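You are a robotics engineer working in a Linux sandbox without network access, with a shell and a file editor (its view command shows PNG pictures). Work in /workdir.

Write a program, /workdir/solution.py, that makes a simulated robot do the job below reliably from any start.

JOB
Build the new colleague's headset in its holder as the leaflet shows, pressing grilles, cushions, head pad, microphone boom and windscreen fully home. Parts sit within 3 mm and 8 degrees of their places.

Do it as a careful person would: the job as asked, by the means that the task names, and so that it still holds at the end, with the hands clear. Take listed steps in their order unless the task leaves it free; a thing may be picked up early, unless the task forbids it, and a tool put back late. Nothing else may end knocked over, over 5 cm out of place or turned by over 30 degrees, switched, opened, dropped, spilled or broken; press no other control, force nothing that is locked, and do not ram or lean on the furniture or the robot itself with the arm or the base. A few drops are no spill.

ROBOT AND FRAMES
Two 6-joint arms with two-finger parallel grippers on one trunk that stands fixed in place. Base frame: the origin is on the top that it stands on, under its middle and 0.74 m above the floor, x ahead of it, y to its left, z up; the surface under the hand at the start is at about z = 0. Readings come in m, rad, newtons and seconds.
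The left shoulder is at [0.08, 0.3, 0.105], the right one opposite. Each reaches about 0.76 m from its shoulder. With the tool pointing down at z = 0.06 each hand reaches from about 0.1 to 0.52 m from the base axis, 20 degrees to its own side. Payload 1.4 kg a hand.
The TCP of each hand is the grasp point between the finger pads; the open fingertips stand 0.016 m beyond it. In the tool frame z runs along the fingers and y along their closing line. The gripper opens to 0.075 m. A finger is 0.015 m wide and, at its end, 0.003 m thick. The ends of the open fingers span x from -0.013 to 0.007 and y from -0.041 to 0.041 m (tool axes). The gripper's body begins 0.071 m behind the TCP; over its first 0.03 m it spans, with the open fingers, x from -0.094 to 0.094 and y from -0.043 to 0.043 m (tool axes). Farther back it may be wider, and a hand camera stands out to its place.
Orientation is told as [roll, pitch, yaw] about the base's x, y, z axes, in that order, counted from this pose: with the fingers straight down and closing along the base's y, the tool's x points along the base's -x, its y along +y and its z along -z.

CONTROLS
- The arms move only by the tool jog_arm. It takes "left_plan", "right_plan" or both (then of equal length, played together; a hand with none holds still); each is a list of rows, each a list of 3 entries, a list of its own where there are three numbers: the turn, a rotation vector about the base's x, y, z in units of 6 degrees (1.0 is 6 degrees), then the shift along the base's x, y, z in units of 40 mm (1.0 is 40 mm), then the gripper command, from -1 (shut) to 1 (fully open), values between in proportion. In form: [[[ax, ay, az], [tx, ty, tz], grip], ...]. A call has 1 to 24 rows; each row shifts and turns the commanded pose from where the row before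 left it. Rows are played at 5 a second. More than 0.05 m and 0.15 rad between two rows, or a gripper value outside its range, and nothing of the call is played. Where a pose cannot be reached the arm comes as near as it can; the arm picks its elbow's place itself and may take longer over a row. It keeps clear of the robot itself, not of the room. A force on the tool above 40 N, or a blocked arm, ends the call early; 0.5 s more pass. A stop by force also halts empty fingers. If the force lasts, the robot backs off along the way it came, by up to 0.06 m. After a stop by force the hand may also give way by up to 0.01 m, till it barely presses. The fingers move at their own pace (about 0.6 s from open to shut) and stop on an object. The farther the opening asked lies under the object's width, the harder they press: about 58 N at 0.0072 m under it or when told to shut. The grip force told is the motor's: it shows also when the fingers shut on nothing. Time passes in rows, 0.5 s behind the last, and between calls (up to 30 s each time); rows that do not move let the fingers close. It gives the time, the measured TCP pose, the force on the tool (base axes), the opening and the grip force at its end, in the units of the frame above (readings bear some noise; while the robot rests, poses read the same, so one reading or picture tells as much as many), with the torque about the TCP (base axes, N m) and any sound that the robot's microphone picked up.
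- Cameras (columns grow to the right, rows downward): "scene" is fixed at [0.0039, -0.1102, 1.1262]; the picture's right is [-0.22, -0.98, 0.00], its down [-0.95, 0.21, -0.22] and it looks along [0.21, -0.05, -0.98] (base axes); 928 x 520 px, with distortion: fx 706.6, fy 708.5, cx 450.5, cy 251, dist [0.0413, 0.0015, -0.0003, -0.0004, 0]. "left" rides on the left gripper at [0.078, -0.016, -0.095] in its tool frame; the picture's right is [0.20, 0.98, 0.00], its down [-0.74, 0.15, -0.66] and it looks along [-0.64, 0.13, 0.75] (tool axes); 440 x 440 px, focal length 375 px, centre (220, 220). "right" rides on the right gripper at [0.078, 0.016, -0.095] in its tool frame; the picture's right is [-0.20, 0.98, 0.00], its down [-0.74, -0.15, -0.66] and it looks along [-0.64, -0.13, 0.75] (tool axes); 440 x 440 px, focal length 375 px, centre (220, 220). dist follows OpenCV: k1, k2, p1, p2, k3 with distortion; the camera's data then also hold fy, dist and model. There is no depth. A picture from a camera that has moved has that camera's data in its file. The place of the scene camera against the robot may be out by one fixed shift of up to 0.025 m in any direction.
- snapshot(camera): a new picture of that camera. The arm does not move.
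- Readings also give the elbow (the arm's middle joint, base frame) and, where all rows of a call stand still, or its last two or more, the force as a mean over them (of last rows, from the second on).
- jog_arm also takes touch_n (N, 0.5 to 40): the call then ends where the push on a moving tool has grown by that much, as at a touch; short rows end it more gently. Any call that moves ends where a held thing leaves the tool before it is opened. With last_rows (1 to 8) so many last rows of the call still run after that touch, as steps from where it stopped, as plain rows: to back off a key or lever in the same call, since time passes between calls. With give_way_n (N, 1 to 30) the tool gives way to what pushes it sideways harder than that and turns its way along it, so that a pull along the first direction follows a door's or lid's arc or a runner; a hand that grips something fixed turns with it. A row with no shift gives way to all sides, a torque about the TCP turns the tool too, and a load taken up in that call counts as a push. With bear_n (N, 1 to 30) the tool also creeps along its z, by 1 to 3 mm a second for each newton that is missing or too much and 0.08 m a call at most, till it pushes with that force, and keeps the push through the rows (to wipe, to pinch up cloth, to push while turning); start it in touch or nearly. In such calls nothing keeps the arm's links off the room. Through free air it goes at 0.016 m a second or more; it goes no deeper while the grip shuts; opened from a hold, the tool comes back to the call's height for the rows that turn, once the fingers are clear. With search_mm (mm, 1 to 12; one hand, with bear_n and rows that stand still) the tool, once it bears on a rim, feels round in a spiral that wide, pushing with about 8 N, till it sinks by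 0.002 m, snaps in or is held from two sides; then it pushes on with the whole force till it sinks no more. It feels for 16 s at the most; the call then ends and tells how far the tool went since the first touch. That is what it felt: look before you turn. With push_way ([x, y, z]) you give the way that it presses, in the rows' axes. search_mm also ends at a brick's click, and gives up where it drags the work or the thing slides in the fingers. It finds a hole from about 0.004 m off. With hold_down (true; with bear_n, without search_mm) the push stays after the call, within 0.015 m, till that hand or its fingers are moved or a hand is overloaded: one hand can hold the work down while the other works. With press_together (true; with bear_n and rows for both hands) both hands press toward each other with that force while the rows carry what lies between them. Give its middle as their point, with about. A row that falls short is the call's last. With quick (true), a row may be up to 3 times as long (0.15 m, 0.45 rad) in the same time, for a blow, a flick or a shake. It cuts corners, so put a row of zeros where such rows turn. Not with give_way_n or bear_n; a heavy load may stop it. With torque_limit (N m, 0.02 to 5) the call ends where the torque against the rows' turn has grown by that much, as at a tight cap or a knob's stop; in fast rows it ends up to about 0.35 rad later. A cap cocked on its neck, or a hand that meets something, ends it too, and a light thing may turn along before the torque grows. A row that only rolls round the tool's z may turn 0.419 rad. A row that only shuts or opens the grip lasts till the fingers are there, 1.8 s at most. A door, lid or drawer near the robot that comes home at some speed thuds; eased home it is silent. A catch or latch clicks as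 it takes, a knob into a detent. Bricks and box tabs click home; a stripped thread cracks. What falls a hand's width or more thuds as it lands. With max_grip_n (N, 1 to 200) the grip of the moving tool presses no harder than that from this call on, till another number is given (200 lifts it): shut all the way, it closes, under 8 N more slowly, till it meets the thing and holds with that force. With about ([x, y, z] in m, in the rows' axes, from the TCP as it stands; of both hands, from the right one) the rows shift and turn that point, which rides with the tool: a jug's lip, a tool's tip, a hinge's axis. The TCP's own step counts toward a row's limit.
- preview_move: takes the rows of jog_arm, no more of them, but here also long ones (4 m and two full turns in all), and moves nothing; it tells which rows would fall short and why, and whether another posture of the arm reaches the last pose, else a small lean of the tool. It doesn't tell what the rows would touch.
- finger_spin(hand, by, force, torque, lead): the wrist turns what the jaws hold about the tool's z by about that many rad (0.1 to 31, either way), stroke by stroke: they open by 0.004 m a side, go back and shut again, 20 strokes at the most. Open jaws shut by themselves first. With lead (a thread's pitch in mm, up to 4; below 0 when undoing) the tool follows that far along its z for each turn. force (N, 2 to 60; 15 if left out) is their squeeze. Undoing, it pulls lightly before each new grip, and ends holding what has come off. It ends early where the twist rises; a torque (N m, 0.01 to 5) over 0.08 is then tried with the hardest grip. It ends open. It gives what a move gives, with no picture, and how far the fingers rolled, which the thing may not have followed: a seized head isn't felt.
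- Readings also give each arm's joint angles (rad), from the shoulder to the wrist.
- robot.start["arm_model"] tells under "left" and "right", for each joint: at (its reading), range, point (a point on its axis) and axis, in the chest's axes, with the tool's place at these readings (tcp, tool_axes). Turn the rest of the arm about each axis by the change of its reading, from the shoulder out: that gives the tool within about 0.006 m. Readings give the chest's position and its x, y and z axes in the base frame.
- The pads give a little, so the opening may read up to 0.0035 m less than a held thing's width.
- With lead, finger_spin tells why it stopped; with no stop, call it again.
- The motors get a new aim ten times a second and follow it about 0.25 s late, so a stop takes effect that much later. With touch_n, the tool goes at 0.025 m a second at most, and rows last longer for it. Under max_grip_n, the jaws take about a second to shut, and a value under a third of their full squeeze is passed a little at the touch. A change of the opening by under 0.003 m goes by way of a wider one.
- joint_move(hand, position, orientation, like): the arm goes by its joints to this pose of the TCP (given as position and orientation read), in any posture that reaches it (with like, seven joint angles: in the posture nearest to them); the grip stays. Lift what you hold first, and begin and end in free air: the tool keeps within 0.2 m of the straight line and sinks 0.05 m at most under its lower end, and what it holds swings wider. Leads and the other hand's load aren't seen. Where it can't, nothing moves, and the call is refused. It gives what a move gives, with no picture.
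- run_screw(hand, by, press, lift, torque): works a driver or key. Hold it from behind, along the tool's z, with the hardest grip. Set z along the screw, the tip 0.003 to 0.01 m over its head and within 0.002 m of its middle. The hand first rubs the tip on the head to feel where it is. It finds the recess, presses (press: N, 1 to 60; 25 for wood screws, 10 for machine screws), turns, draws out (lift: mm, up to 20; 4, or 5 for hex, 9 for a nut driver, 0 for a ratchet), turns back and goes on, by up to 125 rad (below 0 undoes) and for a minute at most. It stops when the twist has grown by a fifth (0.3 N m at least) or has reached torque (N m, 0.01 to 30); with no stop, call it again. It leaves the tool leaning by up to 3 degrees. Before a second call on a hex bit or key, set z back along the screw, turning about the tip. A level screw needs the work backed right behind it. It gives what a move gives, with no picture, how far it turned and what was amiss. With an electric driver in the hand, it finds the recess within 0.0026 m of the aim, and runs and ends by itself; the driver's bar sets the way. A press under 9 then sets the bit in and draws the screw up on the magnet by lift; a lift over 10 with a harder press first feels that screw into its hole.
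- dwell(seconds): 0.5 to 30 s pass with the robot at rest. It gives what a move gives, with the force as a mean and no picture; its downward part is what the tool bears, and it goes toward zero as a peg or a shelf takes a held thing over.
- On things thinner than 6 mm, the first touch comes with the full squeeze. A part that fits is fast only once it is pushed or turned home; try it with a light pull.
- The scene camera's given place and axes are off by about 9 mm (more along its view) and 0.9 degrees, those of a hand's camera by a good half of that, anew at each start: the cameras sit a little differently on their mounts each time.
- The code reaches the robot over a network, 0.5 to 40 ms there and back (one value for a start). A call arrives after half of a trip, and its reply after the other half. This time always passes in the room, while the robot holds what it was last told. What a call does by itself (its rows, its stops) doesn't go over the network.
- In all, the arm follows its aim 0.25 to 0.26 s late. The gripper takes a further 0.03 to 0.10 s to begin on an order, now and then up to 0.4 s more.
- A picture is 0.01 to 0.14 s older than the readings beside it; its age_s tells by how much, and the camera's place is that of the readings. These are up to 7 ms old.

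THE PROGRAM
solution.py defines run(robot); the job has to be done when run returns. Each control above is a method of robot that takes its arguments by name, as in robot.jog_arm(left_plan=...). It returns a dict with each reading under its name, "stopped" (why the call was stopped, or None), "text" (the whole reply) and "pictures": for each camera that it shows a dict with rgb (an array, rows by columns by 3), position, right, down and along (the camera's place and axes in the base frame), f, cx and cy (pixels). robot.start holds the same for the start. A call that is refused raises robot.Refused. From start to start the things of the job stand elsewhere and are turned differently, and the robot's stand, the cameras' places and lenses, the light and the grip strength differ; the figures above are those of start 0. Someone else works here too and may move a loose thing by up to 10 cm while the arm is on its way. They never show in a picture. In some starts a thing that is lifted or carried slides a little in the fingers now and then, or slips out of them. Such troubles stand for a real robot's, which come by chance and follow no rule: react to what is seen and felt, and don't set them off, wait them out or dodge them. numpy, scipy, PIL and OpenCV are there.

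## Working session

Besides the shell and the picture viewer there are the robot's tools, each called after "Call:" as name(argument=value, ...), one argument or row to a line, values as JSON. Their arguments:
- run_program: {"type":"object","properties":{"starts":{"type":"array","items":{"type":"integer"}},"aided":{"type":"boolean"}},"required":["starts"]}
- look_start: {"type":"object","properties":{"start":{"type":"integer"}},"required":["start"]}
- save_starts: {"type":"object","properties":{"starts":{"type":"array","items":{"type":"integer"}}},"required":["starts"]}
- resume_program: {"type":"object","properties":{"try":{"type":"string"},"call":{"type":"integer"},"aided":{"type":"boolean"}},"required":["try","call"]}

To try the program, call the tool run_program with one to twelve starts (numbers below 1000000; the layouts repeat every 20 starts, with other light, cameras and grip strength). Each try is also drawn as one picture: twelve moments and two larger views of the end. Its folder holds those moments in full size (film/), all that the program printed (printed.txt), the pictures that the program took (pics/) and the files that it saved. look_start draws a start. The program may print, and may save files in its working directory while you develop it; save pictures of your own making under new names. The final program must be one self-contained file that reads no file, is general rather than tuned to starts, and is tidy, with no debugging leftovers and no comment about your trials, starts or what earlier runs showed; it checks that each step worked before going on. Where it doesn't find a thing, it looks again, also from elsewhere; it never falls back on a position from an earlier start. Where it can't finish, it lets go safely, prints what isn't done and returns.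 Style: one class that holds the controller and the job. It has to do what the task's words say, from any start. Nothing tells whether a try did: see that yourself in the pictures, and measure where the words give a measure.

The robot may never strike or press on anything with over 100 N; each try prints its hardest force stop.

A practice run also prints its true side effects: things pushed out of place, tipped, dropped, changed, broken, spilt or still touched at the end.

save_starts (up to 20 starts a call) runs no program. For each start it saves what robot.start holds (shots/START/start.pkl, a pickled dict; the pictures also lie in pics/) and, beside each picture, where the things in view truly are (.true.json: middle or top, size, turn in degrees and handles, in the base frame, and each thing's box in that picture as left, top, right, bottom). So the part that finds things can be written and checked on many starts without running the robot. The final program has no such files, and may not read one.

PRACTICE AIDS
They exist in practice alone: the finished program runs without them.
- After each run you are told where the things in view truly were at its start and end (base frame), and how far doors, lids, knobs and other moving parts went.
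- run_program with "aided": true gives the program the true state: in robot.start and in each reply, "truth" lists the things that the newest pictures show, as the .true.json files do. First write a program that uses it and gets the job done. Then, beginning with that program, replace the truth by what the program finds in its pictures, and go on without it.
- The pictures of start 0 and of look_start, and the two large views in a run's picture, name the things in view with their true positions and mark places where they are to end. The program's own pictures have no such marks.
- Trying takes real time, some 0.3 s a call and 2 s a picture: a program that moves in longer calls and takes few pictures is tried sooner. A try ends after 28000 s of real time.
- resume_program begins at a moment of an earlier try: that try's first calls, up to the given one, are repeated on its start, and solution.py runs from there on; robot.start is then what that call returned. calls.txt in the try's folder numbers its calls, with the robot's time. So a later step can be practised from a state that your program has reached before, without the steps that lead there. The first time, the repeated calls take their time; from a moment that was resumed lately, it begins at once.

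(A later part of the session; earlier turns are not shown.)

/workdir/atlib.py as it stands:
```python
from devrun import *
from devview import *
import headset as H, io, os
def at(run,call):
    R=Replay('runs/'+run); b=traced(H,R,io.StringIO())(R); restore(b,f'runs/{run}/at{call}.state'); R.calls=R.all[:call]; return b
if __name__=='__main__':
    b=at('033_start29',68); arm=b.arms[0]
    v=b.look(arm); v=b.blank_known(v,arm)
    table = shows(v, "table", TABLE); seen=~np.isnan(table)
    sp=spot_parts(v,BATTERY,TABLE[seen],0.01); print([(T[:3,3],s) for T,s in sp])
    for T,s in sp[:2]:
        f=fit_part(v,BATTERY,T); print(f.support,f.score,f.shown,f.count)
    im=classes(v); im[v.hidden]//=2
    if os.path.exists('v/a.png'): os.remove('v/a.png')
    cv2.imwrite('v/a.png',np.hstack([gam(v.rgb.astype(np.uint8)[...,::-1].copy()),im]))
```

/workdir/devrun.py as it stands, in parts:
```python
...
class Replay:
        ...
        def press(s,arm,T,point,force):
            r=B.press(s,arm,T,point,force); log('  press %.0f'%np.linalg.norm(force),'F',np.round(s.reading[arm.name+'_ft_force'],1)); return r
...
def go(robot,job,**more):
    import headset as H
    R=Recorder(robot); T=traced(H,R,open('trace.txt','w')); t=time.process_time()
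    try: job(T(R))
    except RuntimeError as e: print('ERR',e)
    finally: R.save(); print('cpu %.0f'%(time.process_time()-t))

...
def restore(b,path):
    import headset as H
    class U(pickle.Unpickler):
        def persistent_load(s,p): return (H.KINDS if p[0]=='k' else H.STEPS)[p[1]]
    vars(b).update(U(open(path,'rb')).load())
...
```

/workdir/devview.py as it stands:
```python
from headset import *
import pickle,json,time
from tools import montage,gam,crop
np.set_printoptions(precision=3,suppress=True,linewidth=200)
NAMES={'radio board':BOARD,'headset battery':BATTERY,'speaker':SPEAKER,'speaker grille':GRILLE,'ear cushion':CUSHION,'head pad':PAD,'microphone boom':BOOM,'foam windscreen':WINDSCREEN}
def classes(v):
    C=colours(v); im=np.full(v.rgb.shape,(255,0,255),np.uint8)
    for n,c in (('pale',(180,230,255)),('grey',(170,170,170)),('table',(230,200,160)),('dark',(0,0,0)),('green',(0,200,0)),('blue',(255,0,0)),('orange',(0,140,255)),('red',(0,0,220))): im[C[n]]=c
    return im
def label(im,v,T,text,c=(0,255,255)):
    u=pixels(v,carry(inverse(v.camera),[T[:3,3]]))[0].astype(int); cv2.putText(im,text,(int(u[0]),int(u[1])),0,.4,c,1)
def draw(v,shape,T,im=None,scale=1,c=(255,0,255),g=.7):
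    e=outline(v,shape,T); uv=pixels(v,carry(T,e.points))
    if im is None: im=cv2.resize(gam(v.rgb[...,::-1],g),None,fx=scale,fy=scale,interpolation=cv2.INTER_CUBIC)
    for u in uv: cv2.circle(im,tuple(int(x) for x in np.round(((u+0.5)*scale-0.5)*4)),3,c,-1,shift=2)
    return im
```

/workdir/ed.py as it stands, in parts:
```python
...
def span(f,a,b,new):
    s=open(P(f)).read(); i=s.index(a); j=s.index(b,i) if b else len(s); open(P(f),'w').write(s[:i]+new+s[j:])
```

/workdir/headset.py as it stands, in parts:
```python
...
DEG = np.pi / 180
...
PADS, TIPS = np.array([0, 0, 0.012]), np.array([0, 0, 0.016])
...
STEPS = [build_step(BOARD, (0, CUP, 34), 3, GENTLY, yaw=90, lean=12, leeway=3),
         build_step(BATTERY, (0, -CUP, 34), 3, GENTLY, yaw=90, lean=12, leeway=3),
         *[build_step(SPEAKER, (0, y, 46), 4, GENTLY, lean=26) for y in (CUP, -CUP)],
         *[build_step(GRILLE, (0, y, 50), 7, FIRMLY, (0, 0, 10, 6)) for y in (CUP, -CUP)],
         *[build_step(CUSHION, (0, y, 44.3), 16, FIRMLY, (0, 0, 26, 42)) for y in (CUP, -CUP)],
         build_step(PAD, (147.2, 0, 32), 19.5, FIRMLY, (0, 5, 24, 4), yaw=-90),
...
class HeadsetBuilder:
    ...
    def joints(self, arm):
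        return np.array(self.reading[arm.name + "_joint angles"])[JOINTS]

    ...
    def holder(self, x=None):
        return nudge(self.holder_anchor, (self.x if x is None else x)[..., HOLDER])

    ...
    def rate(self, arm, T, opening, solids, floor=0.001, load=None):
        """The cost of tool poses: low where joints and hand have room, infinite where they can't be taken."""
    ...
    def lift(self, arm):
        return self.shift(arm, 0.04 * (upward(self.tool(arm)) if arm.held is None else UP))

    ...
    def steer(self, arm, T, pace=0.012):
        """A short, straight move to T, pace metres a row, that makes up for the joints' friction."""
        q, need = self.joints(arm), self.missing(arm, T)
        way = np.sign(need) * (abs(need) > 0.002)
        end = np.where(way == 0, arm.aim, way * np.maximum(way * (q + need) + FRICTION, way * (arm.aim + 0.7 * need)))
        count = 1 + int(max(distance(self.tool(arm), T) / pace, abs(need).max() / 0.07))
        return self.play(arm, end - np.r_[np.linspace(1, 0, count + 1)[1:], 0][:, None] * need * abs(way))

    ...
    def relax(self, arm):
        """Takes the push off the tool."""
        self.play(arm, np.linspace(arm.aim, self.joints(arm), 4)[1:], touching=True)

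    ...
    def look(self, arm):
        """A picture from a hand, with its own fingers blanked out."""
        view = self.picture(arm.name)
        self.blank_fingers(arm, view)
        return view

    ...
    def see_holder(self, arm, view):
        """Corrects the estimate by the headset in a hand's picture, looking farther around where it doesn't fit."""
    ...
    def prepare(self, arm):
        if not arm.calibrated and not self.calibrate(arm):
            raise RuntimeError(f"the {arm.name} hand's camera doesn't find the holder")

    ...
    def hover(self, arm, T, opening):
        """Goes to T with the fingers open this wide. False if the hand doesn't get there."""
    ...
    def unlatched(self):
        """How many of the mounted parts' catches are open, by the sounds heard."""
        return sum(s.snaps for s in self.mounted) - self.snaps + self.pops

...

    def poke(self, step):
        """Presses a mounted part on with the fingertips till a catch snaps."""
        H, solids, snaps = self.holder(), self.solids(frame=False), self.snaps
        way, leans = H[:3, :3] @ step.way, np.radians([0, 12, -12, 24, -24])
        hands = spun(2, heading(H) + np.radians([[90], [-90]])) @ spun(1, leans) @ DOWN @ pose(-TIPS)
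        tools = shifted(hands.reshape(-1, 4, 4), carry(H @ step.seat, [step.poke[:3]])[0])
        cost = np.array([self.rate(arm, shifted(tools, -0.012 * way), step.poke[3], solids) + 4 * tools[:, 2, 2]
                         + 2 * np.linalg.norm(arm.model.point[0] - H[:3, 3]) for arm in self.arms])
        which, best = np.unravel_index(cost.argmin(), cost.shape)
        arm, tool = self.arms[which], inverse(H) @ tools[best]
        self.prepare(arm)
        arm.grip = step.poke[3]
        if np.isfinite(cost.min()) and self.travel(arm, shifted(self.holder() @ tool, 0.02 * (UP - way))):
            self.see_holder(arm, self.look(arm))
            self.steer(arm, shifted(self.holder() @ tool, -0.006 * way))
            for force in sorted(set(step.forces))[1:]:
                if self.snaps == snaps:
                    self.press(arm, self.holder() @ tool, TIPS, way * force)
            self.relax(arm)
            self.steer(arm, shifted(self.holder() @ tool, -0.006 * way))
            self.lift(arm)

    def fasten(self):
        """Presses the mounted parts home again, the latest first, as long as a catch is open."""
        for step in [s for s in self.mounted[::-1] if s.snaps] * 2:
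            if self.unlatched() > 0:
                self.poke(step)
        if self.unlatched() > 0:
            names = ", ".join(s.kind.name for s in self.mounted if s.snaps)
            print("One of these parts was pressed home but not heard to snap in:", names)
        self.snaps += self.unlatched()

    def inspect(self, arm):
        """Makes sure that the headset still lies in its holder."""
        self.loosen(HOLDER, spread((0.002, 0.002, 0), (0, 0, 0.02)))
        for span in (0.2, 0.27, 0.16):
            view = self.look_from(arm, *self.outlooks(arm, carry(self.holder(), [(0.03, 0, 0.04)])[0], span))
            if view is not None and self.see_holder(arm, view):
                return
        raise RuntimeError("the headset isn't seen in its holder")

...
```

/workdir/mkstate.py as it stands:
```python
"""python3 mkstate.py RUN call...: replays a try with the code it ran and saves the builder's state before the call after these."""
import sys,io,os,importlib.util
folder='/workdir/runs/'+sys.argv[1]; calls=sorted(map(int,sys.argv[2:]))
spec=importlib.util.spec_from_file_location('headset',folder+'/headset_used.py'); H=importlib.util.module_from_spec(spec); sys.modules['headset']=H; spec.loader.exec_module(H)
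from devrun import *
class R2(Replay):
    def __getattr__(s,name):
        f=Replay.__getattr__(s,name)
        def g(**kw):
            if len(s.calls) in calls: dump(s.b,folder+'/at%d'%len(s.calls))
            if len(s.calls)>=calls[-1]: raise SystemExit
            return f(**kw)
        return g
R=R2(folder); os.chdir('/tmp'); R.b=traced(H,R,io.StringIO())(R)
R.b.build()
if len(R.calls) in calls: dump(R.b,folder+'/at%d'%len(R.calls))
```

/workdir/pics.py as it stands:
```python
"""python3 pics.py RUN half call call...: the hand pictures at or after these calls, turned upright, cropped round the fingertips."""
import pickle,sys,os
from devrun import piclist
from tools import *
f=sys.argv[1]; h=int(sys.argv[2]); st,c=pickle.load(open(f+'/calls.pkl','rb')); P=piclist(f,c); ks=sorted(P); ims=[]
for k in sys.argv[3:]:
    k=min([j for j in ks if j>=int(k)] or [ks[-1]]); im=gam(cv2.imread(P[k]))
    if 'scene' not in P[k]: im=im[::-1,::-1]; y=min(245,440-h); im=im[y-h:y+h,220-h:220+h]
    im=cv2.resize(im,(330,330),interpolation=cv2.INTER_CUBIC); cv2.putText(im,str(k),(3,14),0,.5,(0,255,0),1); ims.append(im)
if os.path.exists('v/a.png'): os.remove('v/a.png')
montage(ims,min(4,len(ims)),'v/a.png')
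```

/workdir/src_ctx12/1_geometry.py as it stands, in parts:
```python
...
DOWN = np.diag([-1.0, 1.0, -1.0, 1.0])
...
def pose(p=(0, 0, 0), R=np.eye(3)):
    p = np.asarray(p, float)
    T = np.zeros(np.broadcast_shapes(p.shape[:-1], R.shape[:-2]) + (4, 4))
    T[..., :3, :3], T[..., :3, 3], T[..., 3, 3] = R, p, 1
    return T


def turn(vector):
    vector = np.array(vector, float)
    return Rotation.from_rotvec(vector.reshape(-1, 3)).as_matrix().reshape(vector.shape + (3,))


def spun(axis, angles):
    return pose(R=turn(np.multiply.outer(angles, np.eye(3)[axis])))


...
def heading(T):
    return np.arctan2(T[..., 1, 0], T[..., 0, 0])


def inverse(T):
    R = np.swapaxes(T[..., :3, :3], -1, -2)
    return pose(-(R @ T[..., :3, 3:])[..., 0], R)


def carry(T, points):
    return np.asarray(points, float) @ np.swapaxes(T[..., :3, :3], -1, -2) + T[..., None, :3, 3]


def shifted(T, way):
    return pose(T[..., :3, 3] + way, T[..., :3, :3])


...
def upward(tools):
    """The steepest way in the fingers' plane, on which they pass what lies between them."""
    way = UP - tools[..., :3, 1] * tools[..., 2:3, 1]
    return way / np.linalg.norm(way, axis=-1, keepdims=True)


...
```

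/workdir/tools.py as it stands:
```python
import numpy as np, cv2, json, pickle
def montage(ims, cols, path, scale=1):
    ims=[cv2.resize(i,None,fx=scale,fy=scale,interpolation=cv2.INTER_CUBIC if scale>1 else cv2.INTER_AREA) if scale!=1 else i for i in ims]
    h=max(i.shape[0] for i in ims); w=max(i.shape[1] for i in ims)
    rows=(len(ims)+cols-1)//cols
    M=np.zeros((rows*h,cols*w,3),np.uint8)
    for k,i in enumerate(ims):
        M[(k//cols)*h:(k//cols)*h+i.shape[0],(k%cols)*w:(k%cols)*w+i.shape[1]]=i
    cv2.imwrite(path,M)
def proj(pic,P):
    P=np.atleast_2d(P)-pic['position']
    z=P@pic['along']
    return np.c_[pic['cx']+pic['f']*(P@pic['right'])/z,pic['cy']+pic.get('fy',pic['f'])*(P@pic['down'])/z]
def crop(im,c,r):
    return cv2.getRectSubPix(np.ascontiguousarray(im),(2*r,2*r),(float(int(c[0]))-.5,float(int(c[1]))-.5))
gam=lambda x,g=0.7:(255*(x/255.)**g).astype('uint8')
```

```bash
cd /workdir; for d in runs/050_start*; do echo $d; awk '/> mount .* head pad/{f=1} f&&/(work|press|HEARD)/{print} /< mount/{f=0}' $d/trace.txt | sed -e 's/  */ /g' | tail -6 | cut -c1-110; done
```

```text
runs/050_start81
[499] press 0 F [ 0.3 -0.6 1. ]
[500] work True [-0.2 1.8 12.3 5.6 0.5 8.3] w 22.6
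[501] press 0 F [ 1.4 0.7 -0.1]
[502] work True [-0.1 1.2 3.8 -0.4 3.9 5.4] w 22.6
[503] HEARD snap
[503] press 0 F [ 1.4 -0.3 1.6]
runs/050_start82
[507] press 0 F [-0.5 -0.6 0.3]
[508] work True [ 0.3 -0.4 12. 2.9 1. 2.2] w 22.7
[509] press 0 F [ 0.1 -0.4 -0.4]
[510] work True [-0. -0.1 2.8 1.9 0.3 3.7] w 22.7
[511] HEARD snap
[511] press 0 F [1.1 0. 1.5]
runs/050_start83
[472] press 0 F [0.9 1.4 3.6]
[473] work True [-1.7 -0.1 19.1 -1.6 -1.3 3.2] w 22.5
[474] press 3 F [0.1 1.4 0.7]
[475] work True [-0.5 1.4 3. 7.9 7.1 -0.1] w 22.5
[476] HEARD snap
[476] press 3 F [0.1 1.5 6.5]
runs/050_start84
[533] press 0 F [1.3 0.9 1.4]
[534] work True [-0.2 -1.6 0. -0.8 0.6 -1.9] w 22.8
[535] press 0 F [ 0.1 -0.5 1.2]
[536] work True [ 0.8 0.4 -0.3 4.1 -4. -1.5] w 22.8
[537] HEARD snap
[537] press 3 F [-1.5 -0.3 4.2]
runs/050_start86
[483] press 0 F [-0.5 0.9 1.1]
[484] work True [ 0.5 0.4 -0.8 5.8 -1.9 1.5] w 22.7
[485] press 0 F [2.3 1.6 1. ]
[486] work True [ 0.4 0.3 -0.7 5.1 -1.4 -5. ] w 22.7
[487] HEARD snap
[487] press 3 F [0.4 0.2 6.8]
runs/050_start87
[530] press 0 F [1.4 0.5 0.5]
[531] work True [0.2 0.5 2.3 2.3 3.3 4.6] w 22.4
[532] press 0 F [1.1 0.4 0.7]
[533] work True [ 0.4 0.5 0.9 2. -5. 1.1] w 22.4
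[534] HEARD snap
[534] press 3 F [-1. -0.5 3.9]
runs/050_start90
[501] press 0 F [-0.2 0.4 0.9]
[502] work True [-0. 0.9 -0.3 7.9 -1. 1. ] w 22.4
[503] press 0 F [-0.5 1.2 2.6]
[504] work True [ 0.4 0.1 -0.3 13.5 -3.4 5.3] w 22.4
[505] HEARD snap
[505] press 3 F [-1.1 -2.5 4.4]
runs/050_start91
[410] press 0 F [0.1 0.5 0.4]
[411] work True [ 0.4 0.2 12.1 0.3 -0.3 -1.4] w 22.6
[412] press 0 F [-0.4 0.2 0. ]
[413] work True [ 0.6 0.2 5.4 1.1 -1.1 -2.8] w 22.6
[414] HEARD snap
[414] press 0 F [ 0.2 -0.7 1. ]
runs/050_start92
[487] press 0 F [-0.6 0.2 0.3]
[488] work True [-0.3 0.3 5. -0.1 -3.3 1. ] w 22.6
[489] press 0 F [0.3 0.4 1.1]
[490] work True [ 0.1 -0. -0.7 -3.1 -4. 1.8] w 22.6
[491] HEARD snap
[491] press 0 F [0.2 0.1 0.3]
runs/050_start93
[497] press 3 F [-0.8 -1.9 4.2]
[498] work True [ 0.3 1.1 -1.7 16.4 0.7 1.4] w 22.7
[499] press 6 F [2.3 0.5 7.9]
[500] work True [ 0.3 1.4 -2.1 16.8 0.8 2.7] w 22.7
[501] press 9 F [ 0.5 -1.1 11.3]
[502] work True [ 0.4 1.5 -2.4 17.9 1.2 1.5] w 22.7
runs/050_start94
[457] press 0 F [1.5 1.1 0.3]
[458] work True [ 0.5 1.5 4.4 3.4 -1.7 5.1] w 22.7
[459] press 0 F [0.6 0.3 0.4]
[460] work True [ 0.3 -0.1 0.4 2.9 -3.8 -4.1] w 22.7
[461] HEARD snap
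[461] press 0 F [0.9 1.2 2.9]
runs/050_start95
[486] press 0 F [ 0.5 -0.7 1.3]
[487] work True [ 0.1 0.3 5.2 -2.5 -2.5 -1. ] w 22.5
[488] press 0 F [0.3 0.1 2. ]
[489] work True [ 0.1 1. -1.4 -1.7 -4.5 1. ] w 22.5
[490] HEARD snap
[490] press 0 F [ 1.2 -0.3 0. ]
```

```bash
cd /workdir; for d in runs/04[0-9]_start* runs/050_start*; do if grep -q '> poke' $d/trace.txt 2>/dev/null; then echo "== $d"; grep -E '> poke|HEARD.*(pop|snap)|> carry_out' $d/trace.txt | sed -e 's/  */ /g' | tr '\n' ';' | sed -e 's/HEARD //g; s/> carry_out/C/g' | cut -c1-900; echo; fi; done | tail -60
```

```text
== runs/044_start44
[17] C radio board;[218] C battery;[285] C speaker;[316] C speaker;[349] C grille;[383] snap;[389] C grille;[462] C cushion;[462] > poke grille;[477] > poke grille;[491] > poke grille;[505] > poke grille;[550] snap;[556] C cushion;[585] snap;[591] C head pad;[632] snap;[638] C microphone boom;[688] snap;[694] C windscreen;[735] snap;

== runs/046_start52
[16] C radio board;[59] C battery;[95] C speaker;[129] C speaker;[174] C grille;[208] snap;[214] C grille;[258] snap;[264] C cushion;[306] snap;[312] C cushion;[407] C head pad;[407] > poke cushion;[412] snap;[446] snap;[452] C microphone boom;[507] snap;[513] C windscreen;[595] snap;

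== runs/046_start63
[16] C radio board;[66] C battery;[107] C speaker;[154] C speaker;[228] C grille;[256] snap;[262] C grille;[303] C cushion;[303] > poke grille;[310] snap;[356] snap;[362] C cushion;[437] snap;[443] C head pad;[489] snap;[495] C microphone boom;[546] snap;[552] C windscreen;[649] snap;

== runs/047_start62
[17] C radio board;[61] C battery;[98] C speaker;[139] C speaker;[181] C grille;[226] snap;[232] C grille;[282] snap;[288] C cushion;[325] pop;[329] snap;[335] C cushion;[335] > poke cushion;[350] > poke grille;[365] > poke grille;[373] snap;[374] pop;[376] > poke cushion;[381] snap;[434] snap;[440] C head pad;[485] snap;[491] C microphone boom;[541] snap;[547] C windscreen;[596] snap;

== runs/050_start83
[19] C radio board;[59] C battery;[101] C speaker;[155] C speaker;[202] C grille;[232] snap;[238] C grille;[281] C cushion;[281] > poke grille;[291] snap;[323] snap;[329] C cushion;[418] snap;[424] C head pad;[476] snap;[482] C microphone boom;[541] snap;[547] C windscreen;[629] snap;

== runs/050_start92
[19] C radio board;[63] C battery;[107] C speaker;[164] C speaker;[227] C grille;[274] C grille;[274] > poke grille;[283] snap;[323] snap;[329] C cushion;[365] snap;[371] C cushion;[448] snap;[454] C head pad;[491] snap;[497] C microphone boom;[546] snap;[552] C windscreen;[627] snap;

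== runs/050_start93
[36] C radio board;[121] C battery;[155] C speaker;[201] C speaker;[244] C grille;[271] snap;[277] C grille;[328] snap;[334] C cushion;[368] snap;[374] C cushion;[422] snap;[428] C head pad;[508] C microphone boom;[508] > poke head pad;[508] > poke cushion;[523] > poke cushion;[537] > poke grille;[551] > poke grille;[563] pop;[565] > poke head pad;[565] > poke cushion;[579] > poke cushion;[584] snap;[587] > poke grille;[601] > poke grille;[613] pop;[701] snap;[707] C windscreen;[804] snap;
```

```bash
cd /workdir; cat inject.py | head -80; cat shim.py; sed -n 1,130p src/2_shapes.py
```

```text
"""Dev only: builds the headset but lets chosen parts fall first."""
from devrun import *
from headset import *
def toss(b,arm,step,rng,on):
    kind=step.kind; H=b.holder(); G=inverse(b.part())
    if on:
        seat=step.seat[:3,3]*(1,1,0)*(1 if not kind.lying else 0)+(0,.05*kind.lying,0)
        P=carry(H,[seat+np.r_[rng.normal(0,.012,2)+(.008,0),.078+.012*kind.lying]])[0]; tilts=np.radians([0])
    else:
        P=b.free_places(kind,arm,b.solids())[0][:3,3]+rng.uniform(.055,.085)*UP; tilts=np.radians([130,-130,115,-115,100,-100,85,-85,65,-65])
    T=(pose(P)@spun(2,np.radians(np.arange(0,360,15)))[:,None]@spun(1,tilts)@G).reshape(-1,4,4)
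    c=b.rate(arm,T,kind.wide,b.solids(),.002,b.load(arm))+np.tile(np.arange(len(tilts))//2,24)*2+.1*b.effort(arm,T)
    if not(np.isfinite(c.min()) and b.travel(arm,T[c.argmin()])): return
    arm.held=None; arm.grip=kind.wide
    b.shift(arm,np.r_[rng.normal(0,.008,2),.005]); arm.held=kind
    b.log('TOSS',kind.name,'on' if on else 'table'); dump(b,'t%d_%d'%(len(b.mounted),len(b.robot.calls)),False)
    raise InterruptedError(arm)
def job(b,on={},tries=3):
    """on: step number -> drop over the holder (1) or over the table (0); repeated till a salvage was needed."""
    rng=np.random.default_rng(int(abs(b.robot.start['left_joint angles'][1])*1e6)); count={}; mount,salvage=b.mount,b.salvage
    def faulty(arm,step):
        i=len(b.mounted)
        if i in on and count.get(i,0)<tries:
            count[i]=count.get(i,0)+1; toss(b,arm,step,rng,on[i])
        return mount(arm,step)
    def noted(part):
        count[len(b.mounted)]=99; return salvage(part)
    b.mount,b.salvage=faulty,noted
    b.build()
def resumed(b,path,on={},tries=3,dropped=True):
    """Goes on from a saved state (at a toss if dropped)."""
    restore(b,path); b.reading=b.robot.start; done=len(b.mounted); carry_out=b.carry_out
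    for arm in b.arms: arm.aim=b.joints(arm)
    def start():
        for arm in b.arms:
            if dropped and arm.held is not None: b.follow_drop(arm)
    b.get_bearings=start; b.carry_out=lambda step: None if any(step is s for s in STEPS[:done]) else carry_out(step)
    job(b,on,tries)
import sys; sys.path.insert(0,'/workdir')
from devrun import *
def job(b):
    b.build()
def run(robot): go(robot,job)


# ---------------------------------------------------------------- shapes (given in mm)

# A tone is the mix of log red, green and blue that is higher inside a piece than around it.
TONES = {"dark": (-.4, -.4, -.4), "light": (.4, .4, .4), "warm": (2, 0, -2), "green": (-1, 2, -1),
         "blue": (-1.5, 0, 1.5), "red": (1.5, -1.5, 0), "orange": (1, 0, -1), "any": (0, 0, 0)}


def piece(points, tone, layer, facing=None):
    """A convex piece. Pieces of one layer merge, a higher layer hides a lower one. With facing
    (a direction and a cosine) it shows only from that side."""
    return Record(points=np.asarray(points, float) * MM, tone=tone, layer=layer, facing=facing)


def placed(shape, T, lift=0):
    return [Record(points=carry(T, p.points), tone=p.tone, layer=p.layer + lift,
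                   facing=p.facing and (T[:3, :3] @ p.facing[0], p.facing[1])) for p in shape]


def box(xs, ys, zs):
    return np.array([(x, y, z) for x in xs for y in ys for z in zs], float)


def rounded_box(xs, ys, zs, radius):
    sides = box(*[(-1, 1)] * 3)
    ways = box(*[(0, 1)] * 3)[1:]
    return np.vstack([box(xs, ys, zs) + sides * radius * (way / np.linalg.norm(way) - 1) for way in ways])


def lathe(profile, centre=(0, 0, 0), axis=2, sides=48):
    """The rings (radius, height) of a round body."""
    a = np.arange(sides) * 2 * np.pi / sides
    rings = [np.c_[r * np.cos(a), r * np.sin(a), np.full(sides, h)] for r, h in profile]
    return np.roll(np.vstack(rings), axis - 2, axis=1) + centre


def ring(radius, z=0, centre=(0, 0, 0), count=12):
    return lathe([(radius, z)], centre, sides=count)


def finger_shape(opening):
    tip = [(6, .1, 16), (-6, .1, 16), (6.2, 2.9, 16), (-6, 2, 16)]
    mid = [(7.2, 0, -11), (6.4, 7.6, -11), (-28.5, .7, -11), (-28.5, 3, -11)]
    top = [(10, 1, -38), (6.9, 18.5, -38), (-52.5, 2.7, -38), (-52.5, 10, -38)]
    root = [(11, 2, -52), (9, 22, -52), (11, 2, -66), (9, 22, -66), (-90, 0, -52), (-90, 10, -52)]
    palm = piece(box((-40, 12), (-40, 40), (-80, -66)), None, 1)
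    return [palm] + [piece((np.array(points) + (0, opening / 2 / MM, 0)) * (1, side, 1), tone, 1) for side in (-1, 1)
                     for points, tone in ((tip + mid, "dark"), (mid + top, "dark"), (top + root, None))]


# The holder's frame has its origin on the table midway between the cups; x points to the band's top.
CUP = 50
BAND = np.array([(35.4, 58.2), (53.9, 69), (78.1, 77), (103.4, 80.1), (117.4, 78), (131.9, 70.8),
                 (144.3, 58.2), (150.9, 43.8), (152.7, 30.3)])
BAND = np.r_[BAND, BAND[::-1] * (1, -1)]
PLATE_SHAPE = [piece(rounded_box((-35.7, 169.3), (-99.8, 99.8), (0, 30), 2.5), "warm", 1)]


def frame_shape():
    """The headset's band and the socket for the boom."""
    shape = [piece(box((-46.6, -25), (CUP - 7.5, CUP + 7.5), (31.1, 43.5)), "dark", 2),
             piece(lathe([(3, -46.6)], (0, CUP, 37), axis=0, sides=24), "light", 3, ((-1, 0, 0), 0.2))]
    for a, b in zip(BAND, BAND[1:]):
        across = (b - a)[::-1] * (1, -1) * 2.3 / np.linalg.norm(b - a)
        shape.append(piece([(*(p + k * across), z) for p in (a, b) for k in (-1, 1) for z in (30.4, 51.4)], "dark", 2))
    return shape


def cup_shape(side, depth):
    """A cup; depth counts the parts in it, which hide more and more of it."""
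    shape = [piece(lathe([(28.8, 30), (28.8, 44.3)]), "dark", 2), piece(lathe([(25.5, 44), (25.5, 50)]), "dark", 2)]
    if depth < 3:
        shape += [piece(lathe([(25.5, 50)]), "light", 3), piece(lathe([(22.3, 50)]), "dark", 4)]
        for T in spun(2, np.arange(45, 360, 90) * DEG):
            shape += [piece(carry(T, box((18.4, 22.6), (-2.6, 2.6), (50,))), "light", 7),
                      piece(carry(T, box((15.9, 18.4), (-2.6, 2.6), (46,))), "light", 6)]
    if depth < 2:
        x, y = (8.4, 12.4) if side > 0 else (6.9, 12.9)
        for k in (-1, 1):
            shape += [piece(box((k * x, k * (x + 3)), (-8, 8), (36.9,)), "light", 5, ((.3 * k, 0, .95), 0.8)),
                      piece(box((-5, 5), (k * y, k * (y + 3)), (36.9,)), "light", 5, ((0, .3 * k, .95), 0.8))]
        shape.append(piece(ring(3, 34.2, count=16), "green" if side > 0 else "blue", 5, (UP, 0.7)))
    return placed(shape, pose((0, side * CUP * MM, 0)))


# The cups' walls in segments, to tell which of them stand between a camera and a part.
CUP_WALLS = [piece(carry(T, box(xs, ys, (40, 50))), None, 1) for side in (-1, 1)
             for xs, ys, first, pitch in (((22.3, 25.5), (-4.5, 4.5), 0, 20), ((17.5, 22.6), (-2.6, 2.6), 45, 90))
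             for T in flat(0, side * CUP, np.arange(first, 360, pitch) * DEG)]


def grille_shape():
    holes = np.vstack([ring(4.71 * k, 0, count=max(6 * k, 1)) for k in range(4)])
    return [piece(lathe([(25.6, 0), (25.5, 8.5), (23.7, 10)]), "any", 1),
            piece(ring(19.5, count=48), "any", 2, (-UP, 0.2)),
            *[piece(ring(1.24, 10, hole, 10), "dark", 2, (UP, 0.2)) for hole in holes]]


def line(xs, y, z):
    return box(np.linspace(*xs, 6), np.atleast_1d(y), (z,))


HOLDER_MARKS = [("pale", box((60, 90, 120), (-35, 0, 35), (30,))),
                ("dark", np.r_[ring(22, 46, (0, CUP, 0), 8), ring(22, 46, (0, -CUP, 0), 8)]),
                ("thing", line((-25, 155), (-90, 90), 30)), ("pale", box((-25, -10, 5, 20), (-8, 8), (30,))),
                ("near dark", np.c_[BAND, np.full(len(BAND), 42)]),
                ("not thing", np.r_[line((-25, 155), (-125, 125), 0), box((-65,), (-80, -40, 0, 80), (0,))])]

# The leaflet's frame has its origin at the middle of its lower edge; x points behind it.
LEAFLET_FACE = spun(1, 30 * DEG)
LEAFLET_SHAPE = [piece(carry(LEAFLET_FACE, box((0, 2), (-210, 210), (0, 305))), "any", 1)]
LEAFLET_MARKS = [("thing", carry(LEAFLET_FACE, box((0,), np.linspace(-160, 160, 9), (12, 30, 60)))),
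                 *[("thing", carry(LEAFLET_FACE, box((0,), (200 * side,), (12, 25, 40)))) for side in (-1, 1)],
                 *[("table", box((-8, 0, 8), (222 * side, 232 * side), (0,))) for side in (-1, 1)],
                 ("table", box((-14,), np.linspace(-200, 200, 17), (0,)))]


PADS, TIPS = np.array([0, 0, 0.012]), np.array([0, 0, 0.016])
RAKE_TILTS = np.radians([-30, 0, 20, 32, 42, 49, 54, 58, 61])
TILTS = np.radians([0, 8, -8, 16, -16, 24, -24, 31])


def part_kind(name, size, shape, marks, pinch, width, yaws=(0,), spins=(0,), sides=(0,), lying=False):
    """A kind of part. Its frame lies at the middle of its foot, or on its axis (x) where it lies on its side.
    marks: the colours that give it away; pinch: where the fingers' ends take it; width: how wide it is there;
    yaws: the turns that look different; spins: the turns about its axis that change nothing;
    sides: the turns of the hand from which it may be taken."""
    size = np.array(size) * MM
    raised = np.outer(4 * np.cos(TILTS) + 6 * abs(np.sin(TILTS)) - 4, UP)
```

```bash
cd /workdir; cat ed.py; python3 - <<'E'
from ed import *
span('7','    def poke(self, step):','    def inspect(self, arm):','''    def poke(self, step):
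        """Presses a mounted part on with the fingertips till a catch snaps."""
        H, solids, snaps = self.holder(), self.solids(frame=False), self.snaps
        way, leans, tips = H[:3, :3] @ step.way, np.radians([0, 12, -12, 24, -24]), TIPS - (0.003, 0, 0)
        hands = spun(2, heading(H) + np.radians([90, -90]))[:, None, None] @ spun(0, leans)[:, None] @ spun(1, leans)
        tools = shifted(hands.reshape(-1, 4, 4) @ DOWN @ pose(-tips), carry(H @ step.seat, [step.poke[:3]])[0])
        aboves = shifted(tools, 0.02 * (upward(tools) - way))
        cost = np.array([sum(self.rate(arm, T, step.poke[3], solids) for T in (shifted(tools, -0.012 * way), aboves))
                         + 4 * tools[:, 2, 2] + 2 * np.linalg.norm(arm.model.point[0] - H[:3, 3]) for arm in self.arms])
        which, best = np.unravel_index(cost.argmin(), cost.shape)
        arm, tool = self.arms[which], inverse(H) @ tools[best]
        self.prepare(arm)
        if np.isfinite(cost.min()) and self.hover(arm, aboves[best], step.poke[3]):
            self.see_holder(arm, self.look(arm))
            self.steer(arm, shifted(self.holder() @ tool, -0.006 * way))
            for force in sorted(set(step.forces))[1:]:
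                if self.snaps == snaps:
                    self.press(arm, self.holder() @ tool, tips, way * force)
            self.relax(arm)
            self.steer(arm, shifted(self.holder() @ tool, -0.006 * way))
            self.lift(arm)

    def fasten(self):
        """Presses parts home again as long as a catch is open: the latest one or, if one has popped, all in turn."""
        catches = [s for s in self.mounted if s.snaps]
        doubted = catches if self.pops else catches[-1:]
        for step in doubted[::-1] + doubted:
            if self.unlatched() > 0:
                self.poke(step)
        if self.unlatched() > 0:
            print("Pressed home, but perhaps not snapped in:", ", ".join(s.kind.name for s in doubted))
        self.snaps, self.pops = len(catches), 0

''')
E
sh mk.sh; grep -n "def upward" -A4 src/1_geometry.py; grep -n "def spun" -A8 src/1_geometry.py; sed -n 1,140p devrun.py
```

```text
import glob
def P(f): return glob.glob("/workdir/src/%s*"%f)[0]
def sub(f,a,b):
    s=open(P(f)).read(); assert s.count(a)==1,(f,s.count(a),a); open(P(f),'w').write(s.replace(a,b))
def span(f,a,b,new):
    s=open(P(f)).read(); i=s.index(a); j=s.index(b,i) if b else len(s); open(P(f),'w').write(s[:i]+new+s[j:])
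67:def upward(tools):
68-    """The steepest way in the fingers' plane, on which they pass what lies between them."""
69-    way = UP - tools[..., :3, 1] * tools[..., 2:3, 1]
70-    return way / np.linalg.norm(way, axis=-1, keepdims=True)
71-
31:def spun(axis, angles):
32-    return pose(R=turn(np.multiply.outer(angles, np.eye(3)[axis])))
33-
34-
35-def flat(x, y, yaw=0.0, z=0.0):
36-    return pose(np.stack(np.broadcast_arrays(x, y, z), -1)) @ spun(2, yaw)
37-
38-
39-def heading(T):
"""Dev shim: records every call for offline replay, logs fits."""
import sys,pickle,shutil,os,time,traceback; sys.path.insert(0,'/workdir')
import numpy as np
np.set_printoptions(precision=3,suppress=True,linewidth=200)
class Recorder:
    def __init__(s,robot):
        s.r=robot; s.start=robot.start; s.Refused=robot.Refused; s.calls=[]; shutil.copy('/workdir/headset.py','headset_used.py')
    def __getattr__(s,name):
        def call(**kw):
            r=getattr(s.r,name)(**kw)
            s.calls.append((name,kw,{k:({c:{a:b for a,b in p.items() if a!='rgb'} for c,p in v.items()} if k=='pictures' else v) for k,v in r.items() if k!='text' or r.get('stopped') or name=='preview_move'}))
            return r
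        return call
    def save(s): pickle.dump((s.start,s.calls),open('calls.pkl','wb'))
def piclist(folder,calls):
    import glob
    f=sorted((p for p in glob.glob(folder+'/pics/*.png') if not os.path.basename(p).startswith('000')),key=lambda p:int(os.path.basename(p).split('_')[0]))
    k=[i+1 for i,c in enumerate(calls) if c[0]=='snapshot']
    return dict(zip(k,f[-len(k):] if len(f)>len(k) else f))
class Replay:
    Refused=type('Refused',(Exception,),{})
    def __init__(s,folder):
        s.folder=folder; s.start,s.all=pickle.load(open(folder+'/calls.pkl','rb')); s.calls=[]; s.pics=piclist(folder,s.all)
    def __getattr__(s,name):
        import cv2
        def call(**kw):
            if len(s.calls)>=len(s.all): raise SystemExit
            n,k,r=s.all[len(s.calls)]; s.calls.append((n,k,r))
            if n!=name: print('DIVERGED at',len(s.calls),n,name); raise SystemExit
            r=dict(r); r['pictures']={c:{**p,'rgb':cv2.imread(s.pics[len(s.calls)])[...,::-1].copy()} for c,p in r.get('pictures',{}).items()}
            return r
        return call
def traced(H,robot,out):
    """Subclass of the builder that writes what it does to out."""
    B=H.HeadsetBuilder; last={}
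    def log(*a): print(f'[{len(robot.calls)}]',*a,file=out,flush=True)
    if not hasattr(H,'_bf'): H._bf=H.best_fit
    def bf(*a): last['f']=H._bf(*a); last['a']=a; last.setdefault('all',[]).append((last['f'],a)); return last['f']
    H.best_fit=bf
    class T(B):
        def learn(s,view,shape,seen_as,*a,**k):
            last['all']=[]; x0=s.x.copy(); G=seen_as(s.x); ok=B.learn(s,view,shape,seen_as,*a,**k); N=seen_as(s.x)
            f,last['a']=min(last['all'],key=lambda fa:np.linalg.norm(H.step_between(fa[0].pose,N)*(1,1,1,.03,.03,.03))) if ok else max(last['all'],key=lambda fa:fa[0].support); d=H.step_between(G,f.pose)*1000
            log('  learn',sys._getframe(1).f_code.co_name,('ok' if f is last['all'][0][0] else 'WIDE %.2f'%last['all'][0][0].support) if ok else 'NO','sup %.2f n %d surp %.0f'%(f.support,f.count,f.surprise),d.round(1))
            if hasattr(T,'hook'): T.hook(s,view,shape,f,ok,sys._getframe(1).f_code.co_name)
            return ok
        def play(s,arm,aims,*a,**k):
            try: ok=B.play(s,arm,aims,*a,**k)
            except InterruptedError:
                log('  DROP',arm.held.name,s.reading['stopped'],'w %.1f'%(s.width(arm)*1000),(s.tool(arm)@s.part())[:3,3],'inH',(H.inverse(s.holder())@s.tool(arm)@s.part())[:3,3],s.reading.get('heard','')); raise
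            if s.reading.get('heard'): log('  HEARD',s.reading['heard'])
            if not ok: log('  PLAY CUT',s.reading['stopped'],[(k,v) for k,v in s.reading.items() if 'reach' in k])
            return ok
        def refused_leg(s,arm,p):
            r=B.refused_leg(s,arm,p)
            if r: log('  REFUSED',r,len(p),robot.calls[-1][2]['text'][-150:].replace(chr(10),' '))
            return r
        def back_off(s,arm,way):
            z=s.tool(arm); r=B.back_off(s,arm,way); log('  BACK',r,'stayed %.2f came %.2f'%tuple(f.support for f,a in last['all'][-2:]),'moved %.1f'%(H.distance(z,s.tool(arm))*1000),'w %.1f'%(s.width(arm)*1000)); return r
        def press(s,arm,T,point,force):
            r=B.press(s,arm,T,point,force); log('  press %.0f'%np.linalg.norm(force),'F',np.round(s.reading[arm.name+'_ft_force'],1)); return r
        def see_work(s,arm):
            r=B.see_work(s,arm); st=H.STEPS[len(s.mounted)]
            if arm.held is not None:
                e=H.step_between(st.seat@st.kind.spins,H.inverse(s.holder())@s.tool(arm)@s.part()); e=e[np.linalg.norm(e[:,3:],axis=1).argmin()]
                log('  work',r,(e*1000).round(1),'w %.1f'%(s.width(arm)*1000))
            return r
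        def feel_table(s,arm):
            z=s.tool(arm,s.x*1)[2,3]; x0=s.x.copy(); r=B.feel_table(s,arm); log('  FEEL',r,'shift %.1f'%((s.tool(arm,x0)[2,3]-s.tool(arm)[2,3])*1000),'tip now %.1f'%(H.carry(s.tool(arm),[H.TIPS])[0,2]*1000),'F',s.robot.calls[-2][2][arm.name+'_ft_force'],'mount',((s.x-x0)[arm.first+H.MOUNT[:3]]*1000).round(1)); return r
        def sits(s,arm,step,seat):
            r=B.sits(s,arm,step,seat)
            log('  CHECK',r,step.kind.name,'%.2f'%max(f.support for f,a in last['all'][-7:]),(H.step_between(s.holder()@seat,s.part())[:3]*1000).round(1))
            return r
        def locate(s,kind,point,reach,views,g):
            F=B.locate(s,kind,point,reach,views,g); Hh=H.inverse(s.holder())
            log('  LOCATE',kind.name,reach,len(views),*['| %.0f %s slant %.0f'%(f.score,((Hh@f.pose@kind.middle)[:3,3]*1000).round(),H.slant(kind,f.pose)/H.DEG) for f in F[:3]]); return F
        def plan_salvage(s,part):
            if os.path.basename(os.getcwd())!='tmp': dump(s,'v%d_%d'%(len(s.mounted),len(robot.calls)),False)
            p=B.plan_salvage(s,part)
            log('  SALVAGE cost %.2f'%p.cost,*([p.arm.name,'w %.0f open %.0f tilt %.0f'%(p.width*1000,p.opening*1000,np.arccos(-(part.pose@p.grip)[2,2])/H.DEG)] if np.isfinite(p.cost) else [])); return p
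        def let_go(s,arm,opening):
            if arm.held is not None: log('  LETGO slant %.0f'%(H.slant(arm.held,s.tool(arm)@s.part())/H.DEG),'w %.1f'%(s.width(arm)*1000))
            else: log('  LETGO empty w %.1f'%(s.width(arm)*1000))
            return B.let_go(s,arm,opening)
        def mount(s,arm,step):
            if 'calls.pkl' not in os.listdir('.') and os.path.basename(os.getcwd())!='tmp': dump(s,'s%d_%d'%(len(s.mounted),len(robot.calls)),False)
            return T._mount(s,arm,step)
    def wrap(name):
        f=getattr(B,name)
        def g(s,*a,**k):
            d=' '.join(getattr(getattr(v,'kind',v),'name','') for v in a if not isinstance(v,(np.ndarray,list))); log('>',name,d); r=f(s,*a,**k)
            if isinstance(r,(bool,np.bool_,float,str)) or r is None: log('<',name,r)
            return r
        setattr(T,'_mount' if name=='mount' else name,g)
    for n in TRACE:
        if hasattr(B,n): wrap(n)
    T.log=staticmethod(log); T.last=last
    return T
TRACE='inspect poke calibrate glance search pick drag put_down mount line_up push_home follow_drop rummage salvage carry_out'.split()
def go(robot,job,**more):
    import headset as H
    R=Recorder(robot); T=traced(H,R,open('trace.txt','w')); t=time.process_time()
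    try: job(T(R))
    except RuntimeError as e: print('ERR',e)
    finally: R.save(); print('cpu %.0f'%(time.process_time()-t))

def dump(b,name,say=True):
    """Saves the builder's state for resume_program (call number = len(calls)+base)."""
    import headset as H
    class P(pickle.Pickler):
        def persistent_id(s,o):
            for i,k in enumerate(H.KINDS):
                if o is k: return ('k',i)
            for i,k in enumerate(H.STEPS):
                if o is k: return ('s',i)
    P(open(name+'.state','wb')).dump({k:v for k,v in vars(b).items() if k not in ('robot','mount','salvage','get_bearings','carry_out')}); b.log('STATE',name)
    if say: print('state',name,'at call',len(b.robot.calls))
def restore(b,path):
    import headset as H
    class U(pickle.Unpickler):
        def persistent_load(s,p): return (H.KINDS if p[0]=='k' else H.STEPS)[p[1]]
    vars(b).update(U(open(path,'rb')).load())
def truth(b,name,near=None):
    """True place of the named thing in the newest pictures of an aided run."""
    for n,k,r in b.robot.calls[::-1]:
        if n=='snapshot' and 'truth' in r:
            t=[t for t in r['truth'] if t['name']==name]
            return t
```

```bash
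cd /workdir; time python3 mkstate.py 050_start93 508; ls runs/050_start93/at*; cat > t1.py <<'E'
from atlib import *
from headset import *
b=at('050_start93',508); print(len(b.mounted), b.snaps,b.pops, b.leaflet[:3,3], heading(b.leaflet)/DEG)
step=STEPS[8]
H=b.holder(); solids=b.solids(frame=False)
way, leans, tips = H[:3, :3] @ step.way, np.radians([0, 12, -12, 24, -24]), TIPS - (0.003, 0, 0)
hands = spun(2, heading(H) + np.radians([90, -90]))[:, None, None] @ spun(0, leans)[:, None] @ spun(1, leans)
tools = shifted(hands.reshape(-1, 4, 4) @ DOWN @ pose(-tips), carry(H @ step.seat, [step.poke[:3]])[0])
aboves = shifted(tools, 0.02 * (upward(tools) - way))
for arm in b.arms:
    print(arm.name); print(b.rate(arm,shifted(tools,-0.012*way),step.poke[3],solids).reshape(2,5,5).transpose(1,0,2).reshape(5,10)); print(b.rate(arm,aboves,step.poke[3],solids).reshape(2,5,5).transpose(1,0,2).reshape(5,10))
E
python3 t1.py
```

```text
state /workdir/runs/050_start93/at508 at call 508
runs/050_start93/at508.state
9 4 0 [ 0.196  0.073 -0.   ] -0.4545278889729775
left
[[  inf   inf   inf   inf   inf   inf   inf   inf   inf 0.07 ]
 [  inf   inf   inf   inf   inf   inf   inf   inf   inf 0.104]
 [  inf   inf   inf   inf   inf   inf   inf   inf   inf 0.104]
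 [  inf   inf   inf   inf   inf   inf   inf   inf   inf 0.139]
 [  inf   inf   inf   inf   inf   inf   inf   inf   inf 0.138]]
[[  inf   inf   inf   inf   inf   inf   inf   inf   inf 0.008]
 [  inf   inf   inf   inf   inf   inf   inf   inf   inf 0.   ]
 [  inf   inf   inf   inf   inf   inf   inf   inf   inf 0.034]
 [  inf   inf   inf   inf   inf   inf   inf   inf   inf 0.   ]
 [  inf   inf   inf   inf   inf   inf   inf   inf   inf 0.089]]
right
[[  inf 0.132   inf 0.033   inf   inf   inf   inf   inf 0.233]
 [  inf   inf   inf   inf   inf 0.005 0.01  0.04  0.172 0.109]
 [0.005 0.01  0.04  0.017 0.158   inf   inf   inf   inf   inf]
 [  inf   inf   inf   inf   inf 0.018 0.026 0.066 0.037 0.143]
 [0.019 0.027 0.066 0.038 0.225   inf   inf   inf   inf   inf]]
[[  inf   inf   inf   inf   inf   inf   inf   inf   inf   inf]
 [  inf   inf   inf   inf   inf 0.    0.036 0.      inf 0.   ]
 [0.    0.    0.    0.    0.158   inf   inf   inf   inf   inf]
 [  inf   inf   inf   inf   inf 0.    0.    0.    0.    0.   ]
 [0.    0.    0.    0.    0.099   inf   inf   inf   inf   inf]]
real	1m13.306s
user	1m14.860s
sys	0m3.454s
```

```bash
cd /workdir; cat > solution.py <<'E'
import sys; sys.path.insert(0,'/workdir')
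from devrun import *
import headset as H
def job(b):
    restore(b,'/workdir/runs/050_start93/at508.state'); b.reading=b.robot.start
    for arm in b.arms: arm.aim=b.joints(arm)
    def show():
        b.look(b.arms[1]); print([t for t in b.robot.calls[-1][2].get('truth',[]) if 'pad' in t['name'] or 'holder' in t['name'] or 'frame' in t['name']])
    show()
    b.fasten()
    show()
def run(robot): go(robot,job)
E
```

```text
(no output)
```

Call:
resume_program(
  try="050_start93",
  call=508,
  aided=true,
)

```text
start 93: the program ran to its end; ended at 688 s after 31 calls; force stops 0; side effects: none; picture: runs/051_start93/film.png
truly, at the start (base frame, m): radio board middle [0.123, 0.167, 0.006], turned 170.0 degrees; headset battery middle [0.29, -0.277, 0.006], turned 115.0 degrees; speaker middle [0.232, -0.185, 0.006], turned -106.0 degrees; speaker middle [0.49, -0.293, 0.006], turned -8.0 degrees; speaker grille middle [0.104, -0.091, 0.005], turned 126.0 degrees; ear cushion middle [0.261, 0.023, 0.013], turned -79.0 degrees; speaker grille middle [0.379, -0.416, 0.005], turned -8.0 degrees; ear cushion middle [0.52, -0.556, 0.013], turned -25.0 degrees; head pad middle [0.552, -0.432, 0.012], turned 134.0 degrees; microphone boom middle [0.086, 0.09, 0.006], turned 58.0 degrees; foam windscreen middle [0.676, -0.285, 0.011], turned 84.0 degrees; headset frame middle [0.378, -0.117, 0.041], turned -45.0 degrees; leaflet middle [0.489, 0.102, 0.133], turned -45.0 degrees
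truly, at the end (base frame, m): ear cushion middle [0.304, -0.12, 0.057], turned -111.0 degrees; ear cushion middle [0.374, -0.191, 0.057], turned 108.0 degrees; head pad middle [0.445, -0.052, 0.044], turned -46.0 degrees; microphone boom middle [0.086, 0.09, 0.006], turned 58.0 degrees; headset frame middle [0.378, -0.117, 0.041], turned -46.0 degrees; leaflet middle [0.489, 0.102, 0.133], turned -45.0 degrees
[{'name': 'head pad', 'centre': [0.445, -0.052, 0.044], 'size': [0.052, 0.023, 0.024], 'yaw': -46.0, 'tilt': 0, 'foot_top_z': [0.032, 0.056]}, {'name': 'headset frame', 'centre': [0.378, -0.117, 0.041], 'size': [0.165, 0.202, 0.022], 'yaw': -46.0, 'tilt': 0, 'foot_top_z': [0.03, 0.052]}]
Pressed home, but perhaps not snapped in: head pad
[{'name': 'head pad', 'centre': [0.445, -0.052, 0.044], 'size': [0.052, 0.023, 0.024], 'yaw': -46.0, 'tilt': 0, 'foot_top_z': [0.032, 0.056]}, {'name': 'headset frame', 'centre': [0.378, -0.117, 0.041], 'size': [0.165, 0.202, 0.022], 'yaw': -46.0, 'tilt': 0, 'foot_top_z': [0.03, 0.052]}]
cpu 0
```

```bash
cd /workdir; cat runs/051_start93/trace.txt | cut -c1-150; python3 pics.py runs/051_start93 150 1 6 20 31
```

```text
[1] > poke head pad
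[5]   learn see_holder ok sup 0.64 n 303 surp 1 [ 0.7 -0.3 -0.1 -0.4 -1.6  4.8]
[7]   press 3 F [0.4 0.4 6.2]
[8]   press 6 F [-1.4 -0.5  8.7]
[9]   press 9 F [-0.2  0.7 10.8]
[10]   press 12 F [ 0.   0.2 14.4]
[11]   press 15 F [-0.6 -0.2 16.4]
[12]   press 18 F [ 0.8  0.4 21.1]
[13]   press 21 F [-0.6 -0.4 21.8]
[16] < poke None
[16] > poke head pad
[19]   learn see_holder ok sup 0.67 n 307 surp 1 [-0.  -0.8 -0.2  0.7 -0.9 -0.2]
[21]   press 3 F [-0.1  0.   6. ]
[22]   press 6 F [-1.  -1.1  7.3]
[23]   press 9 F [-0.3  0.  12.5]
[24]   press 12 F [-1.6 -0.8 13.8]
[25]   press 15 F [-0.1  0.2 18. ]
[26]   press 18 F [ 0.5 -0.7 21.4]
[27]   press 21 F [-1.4 -1.3 22.5]
[30] < poke None
```

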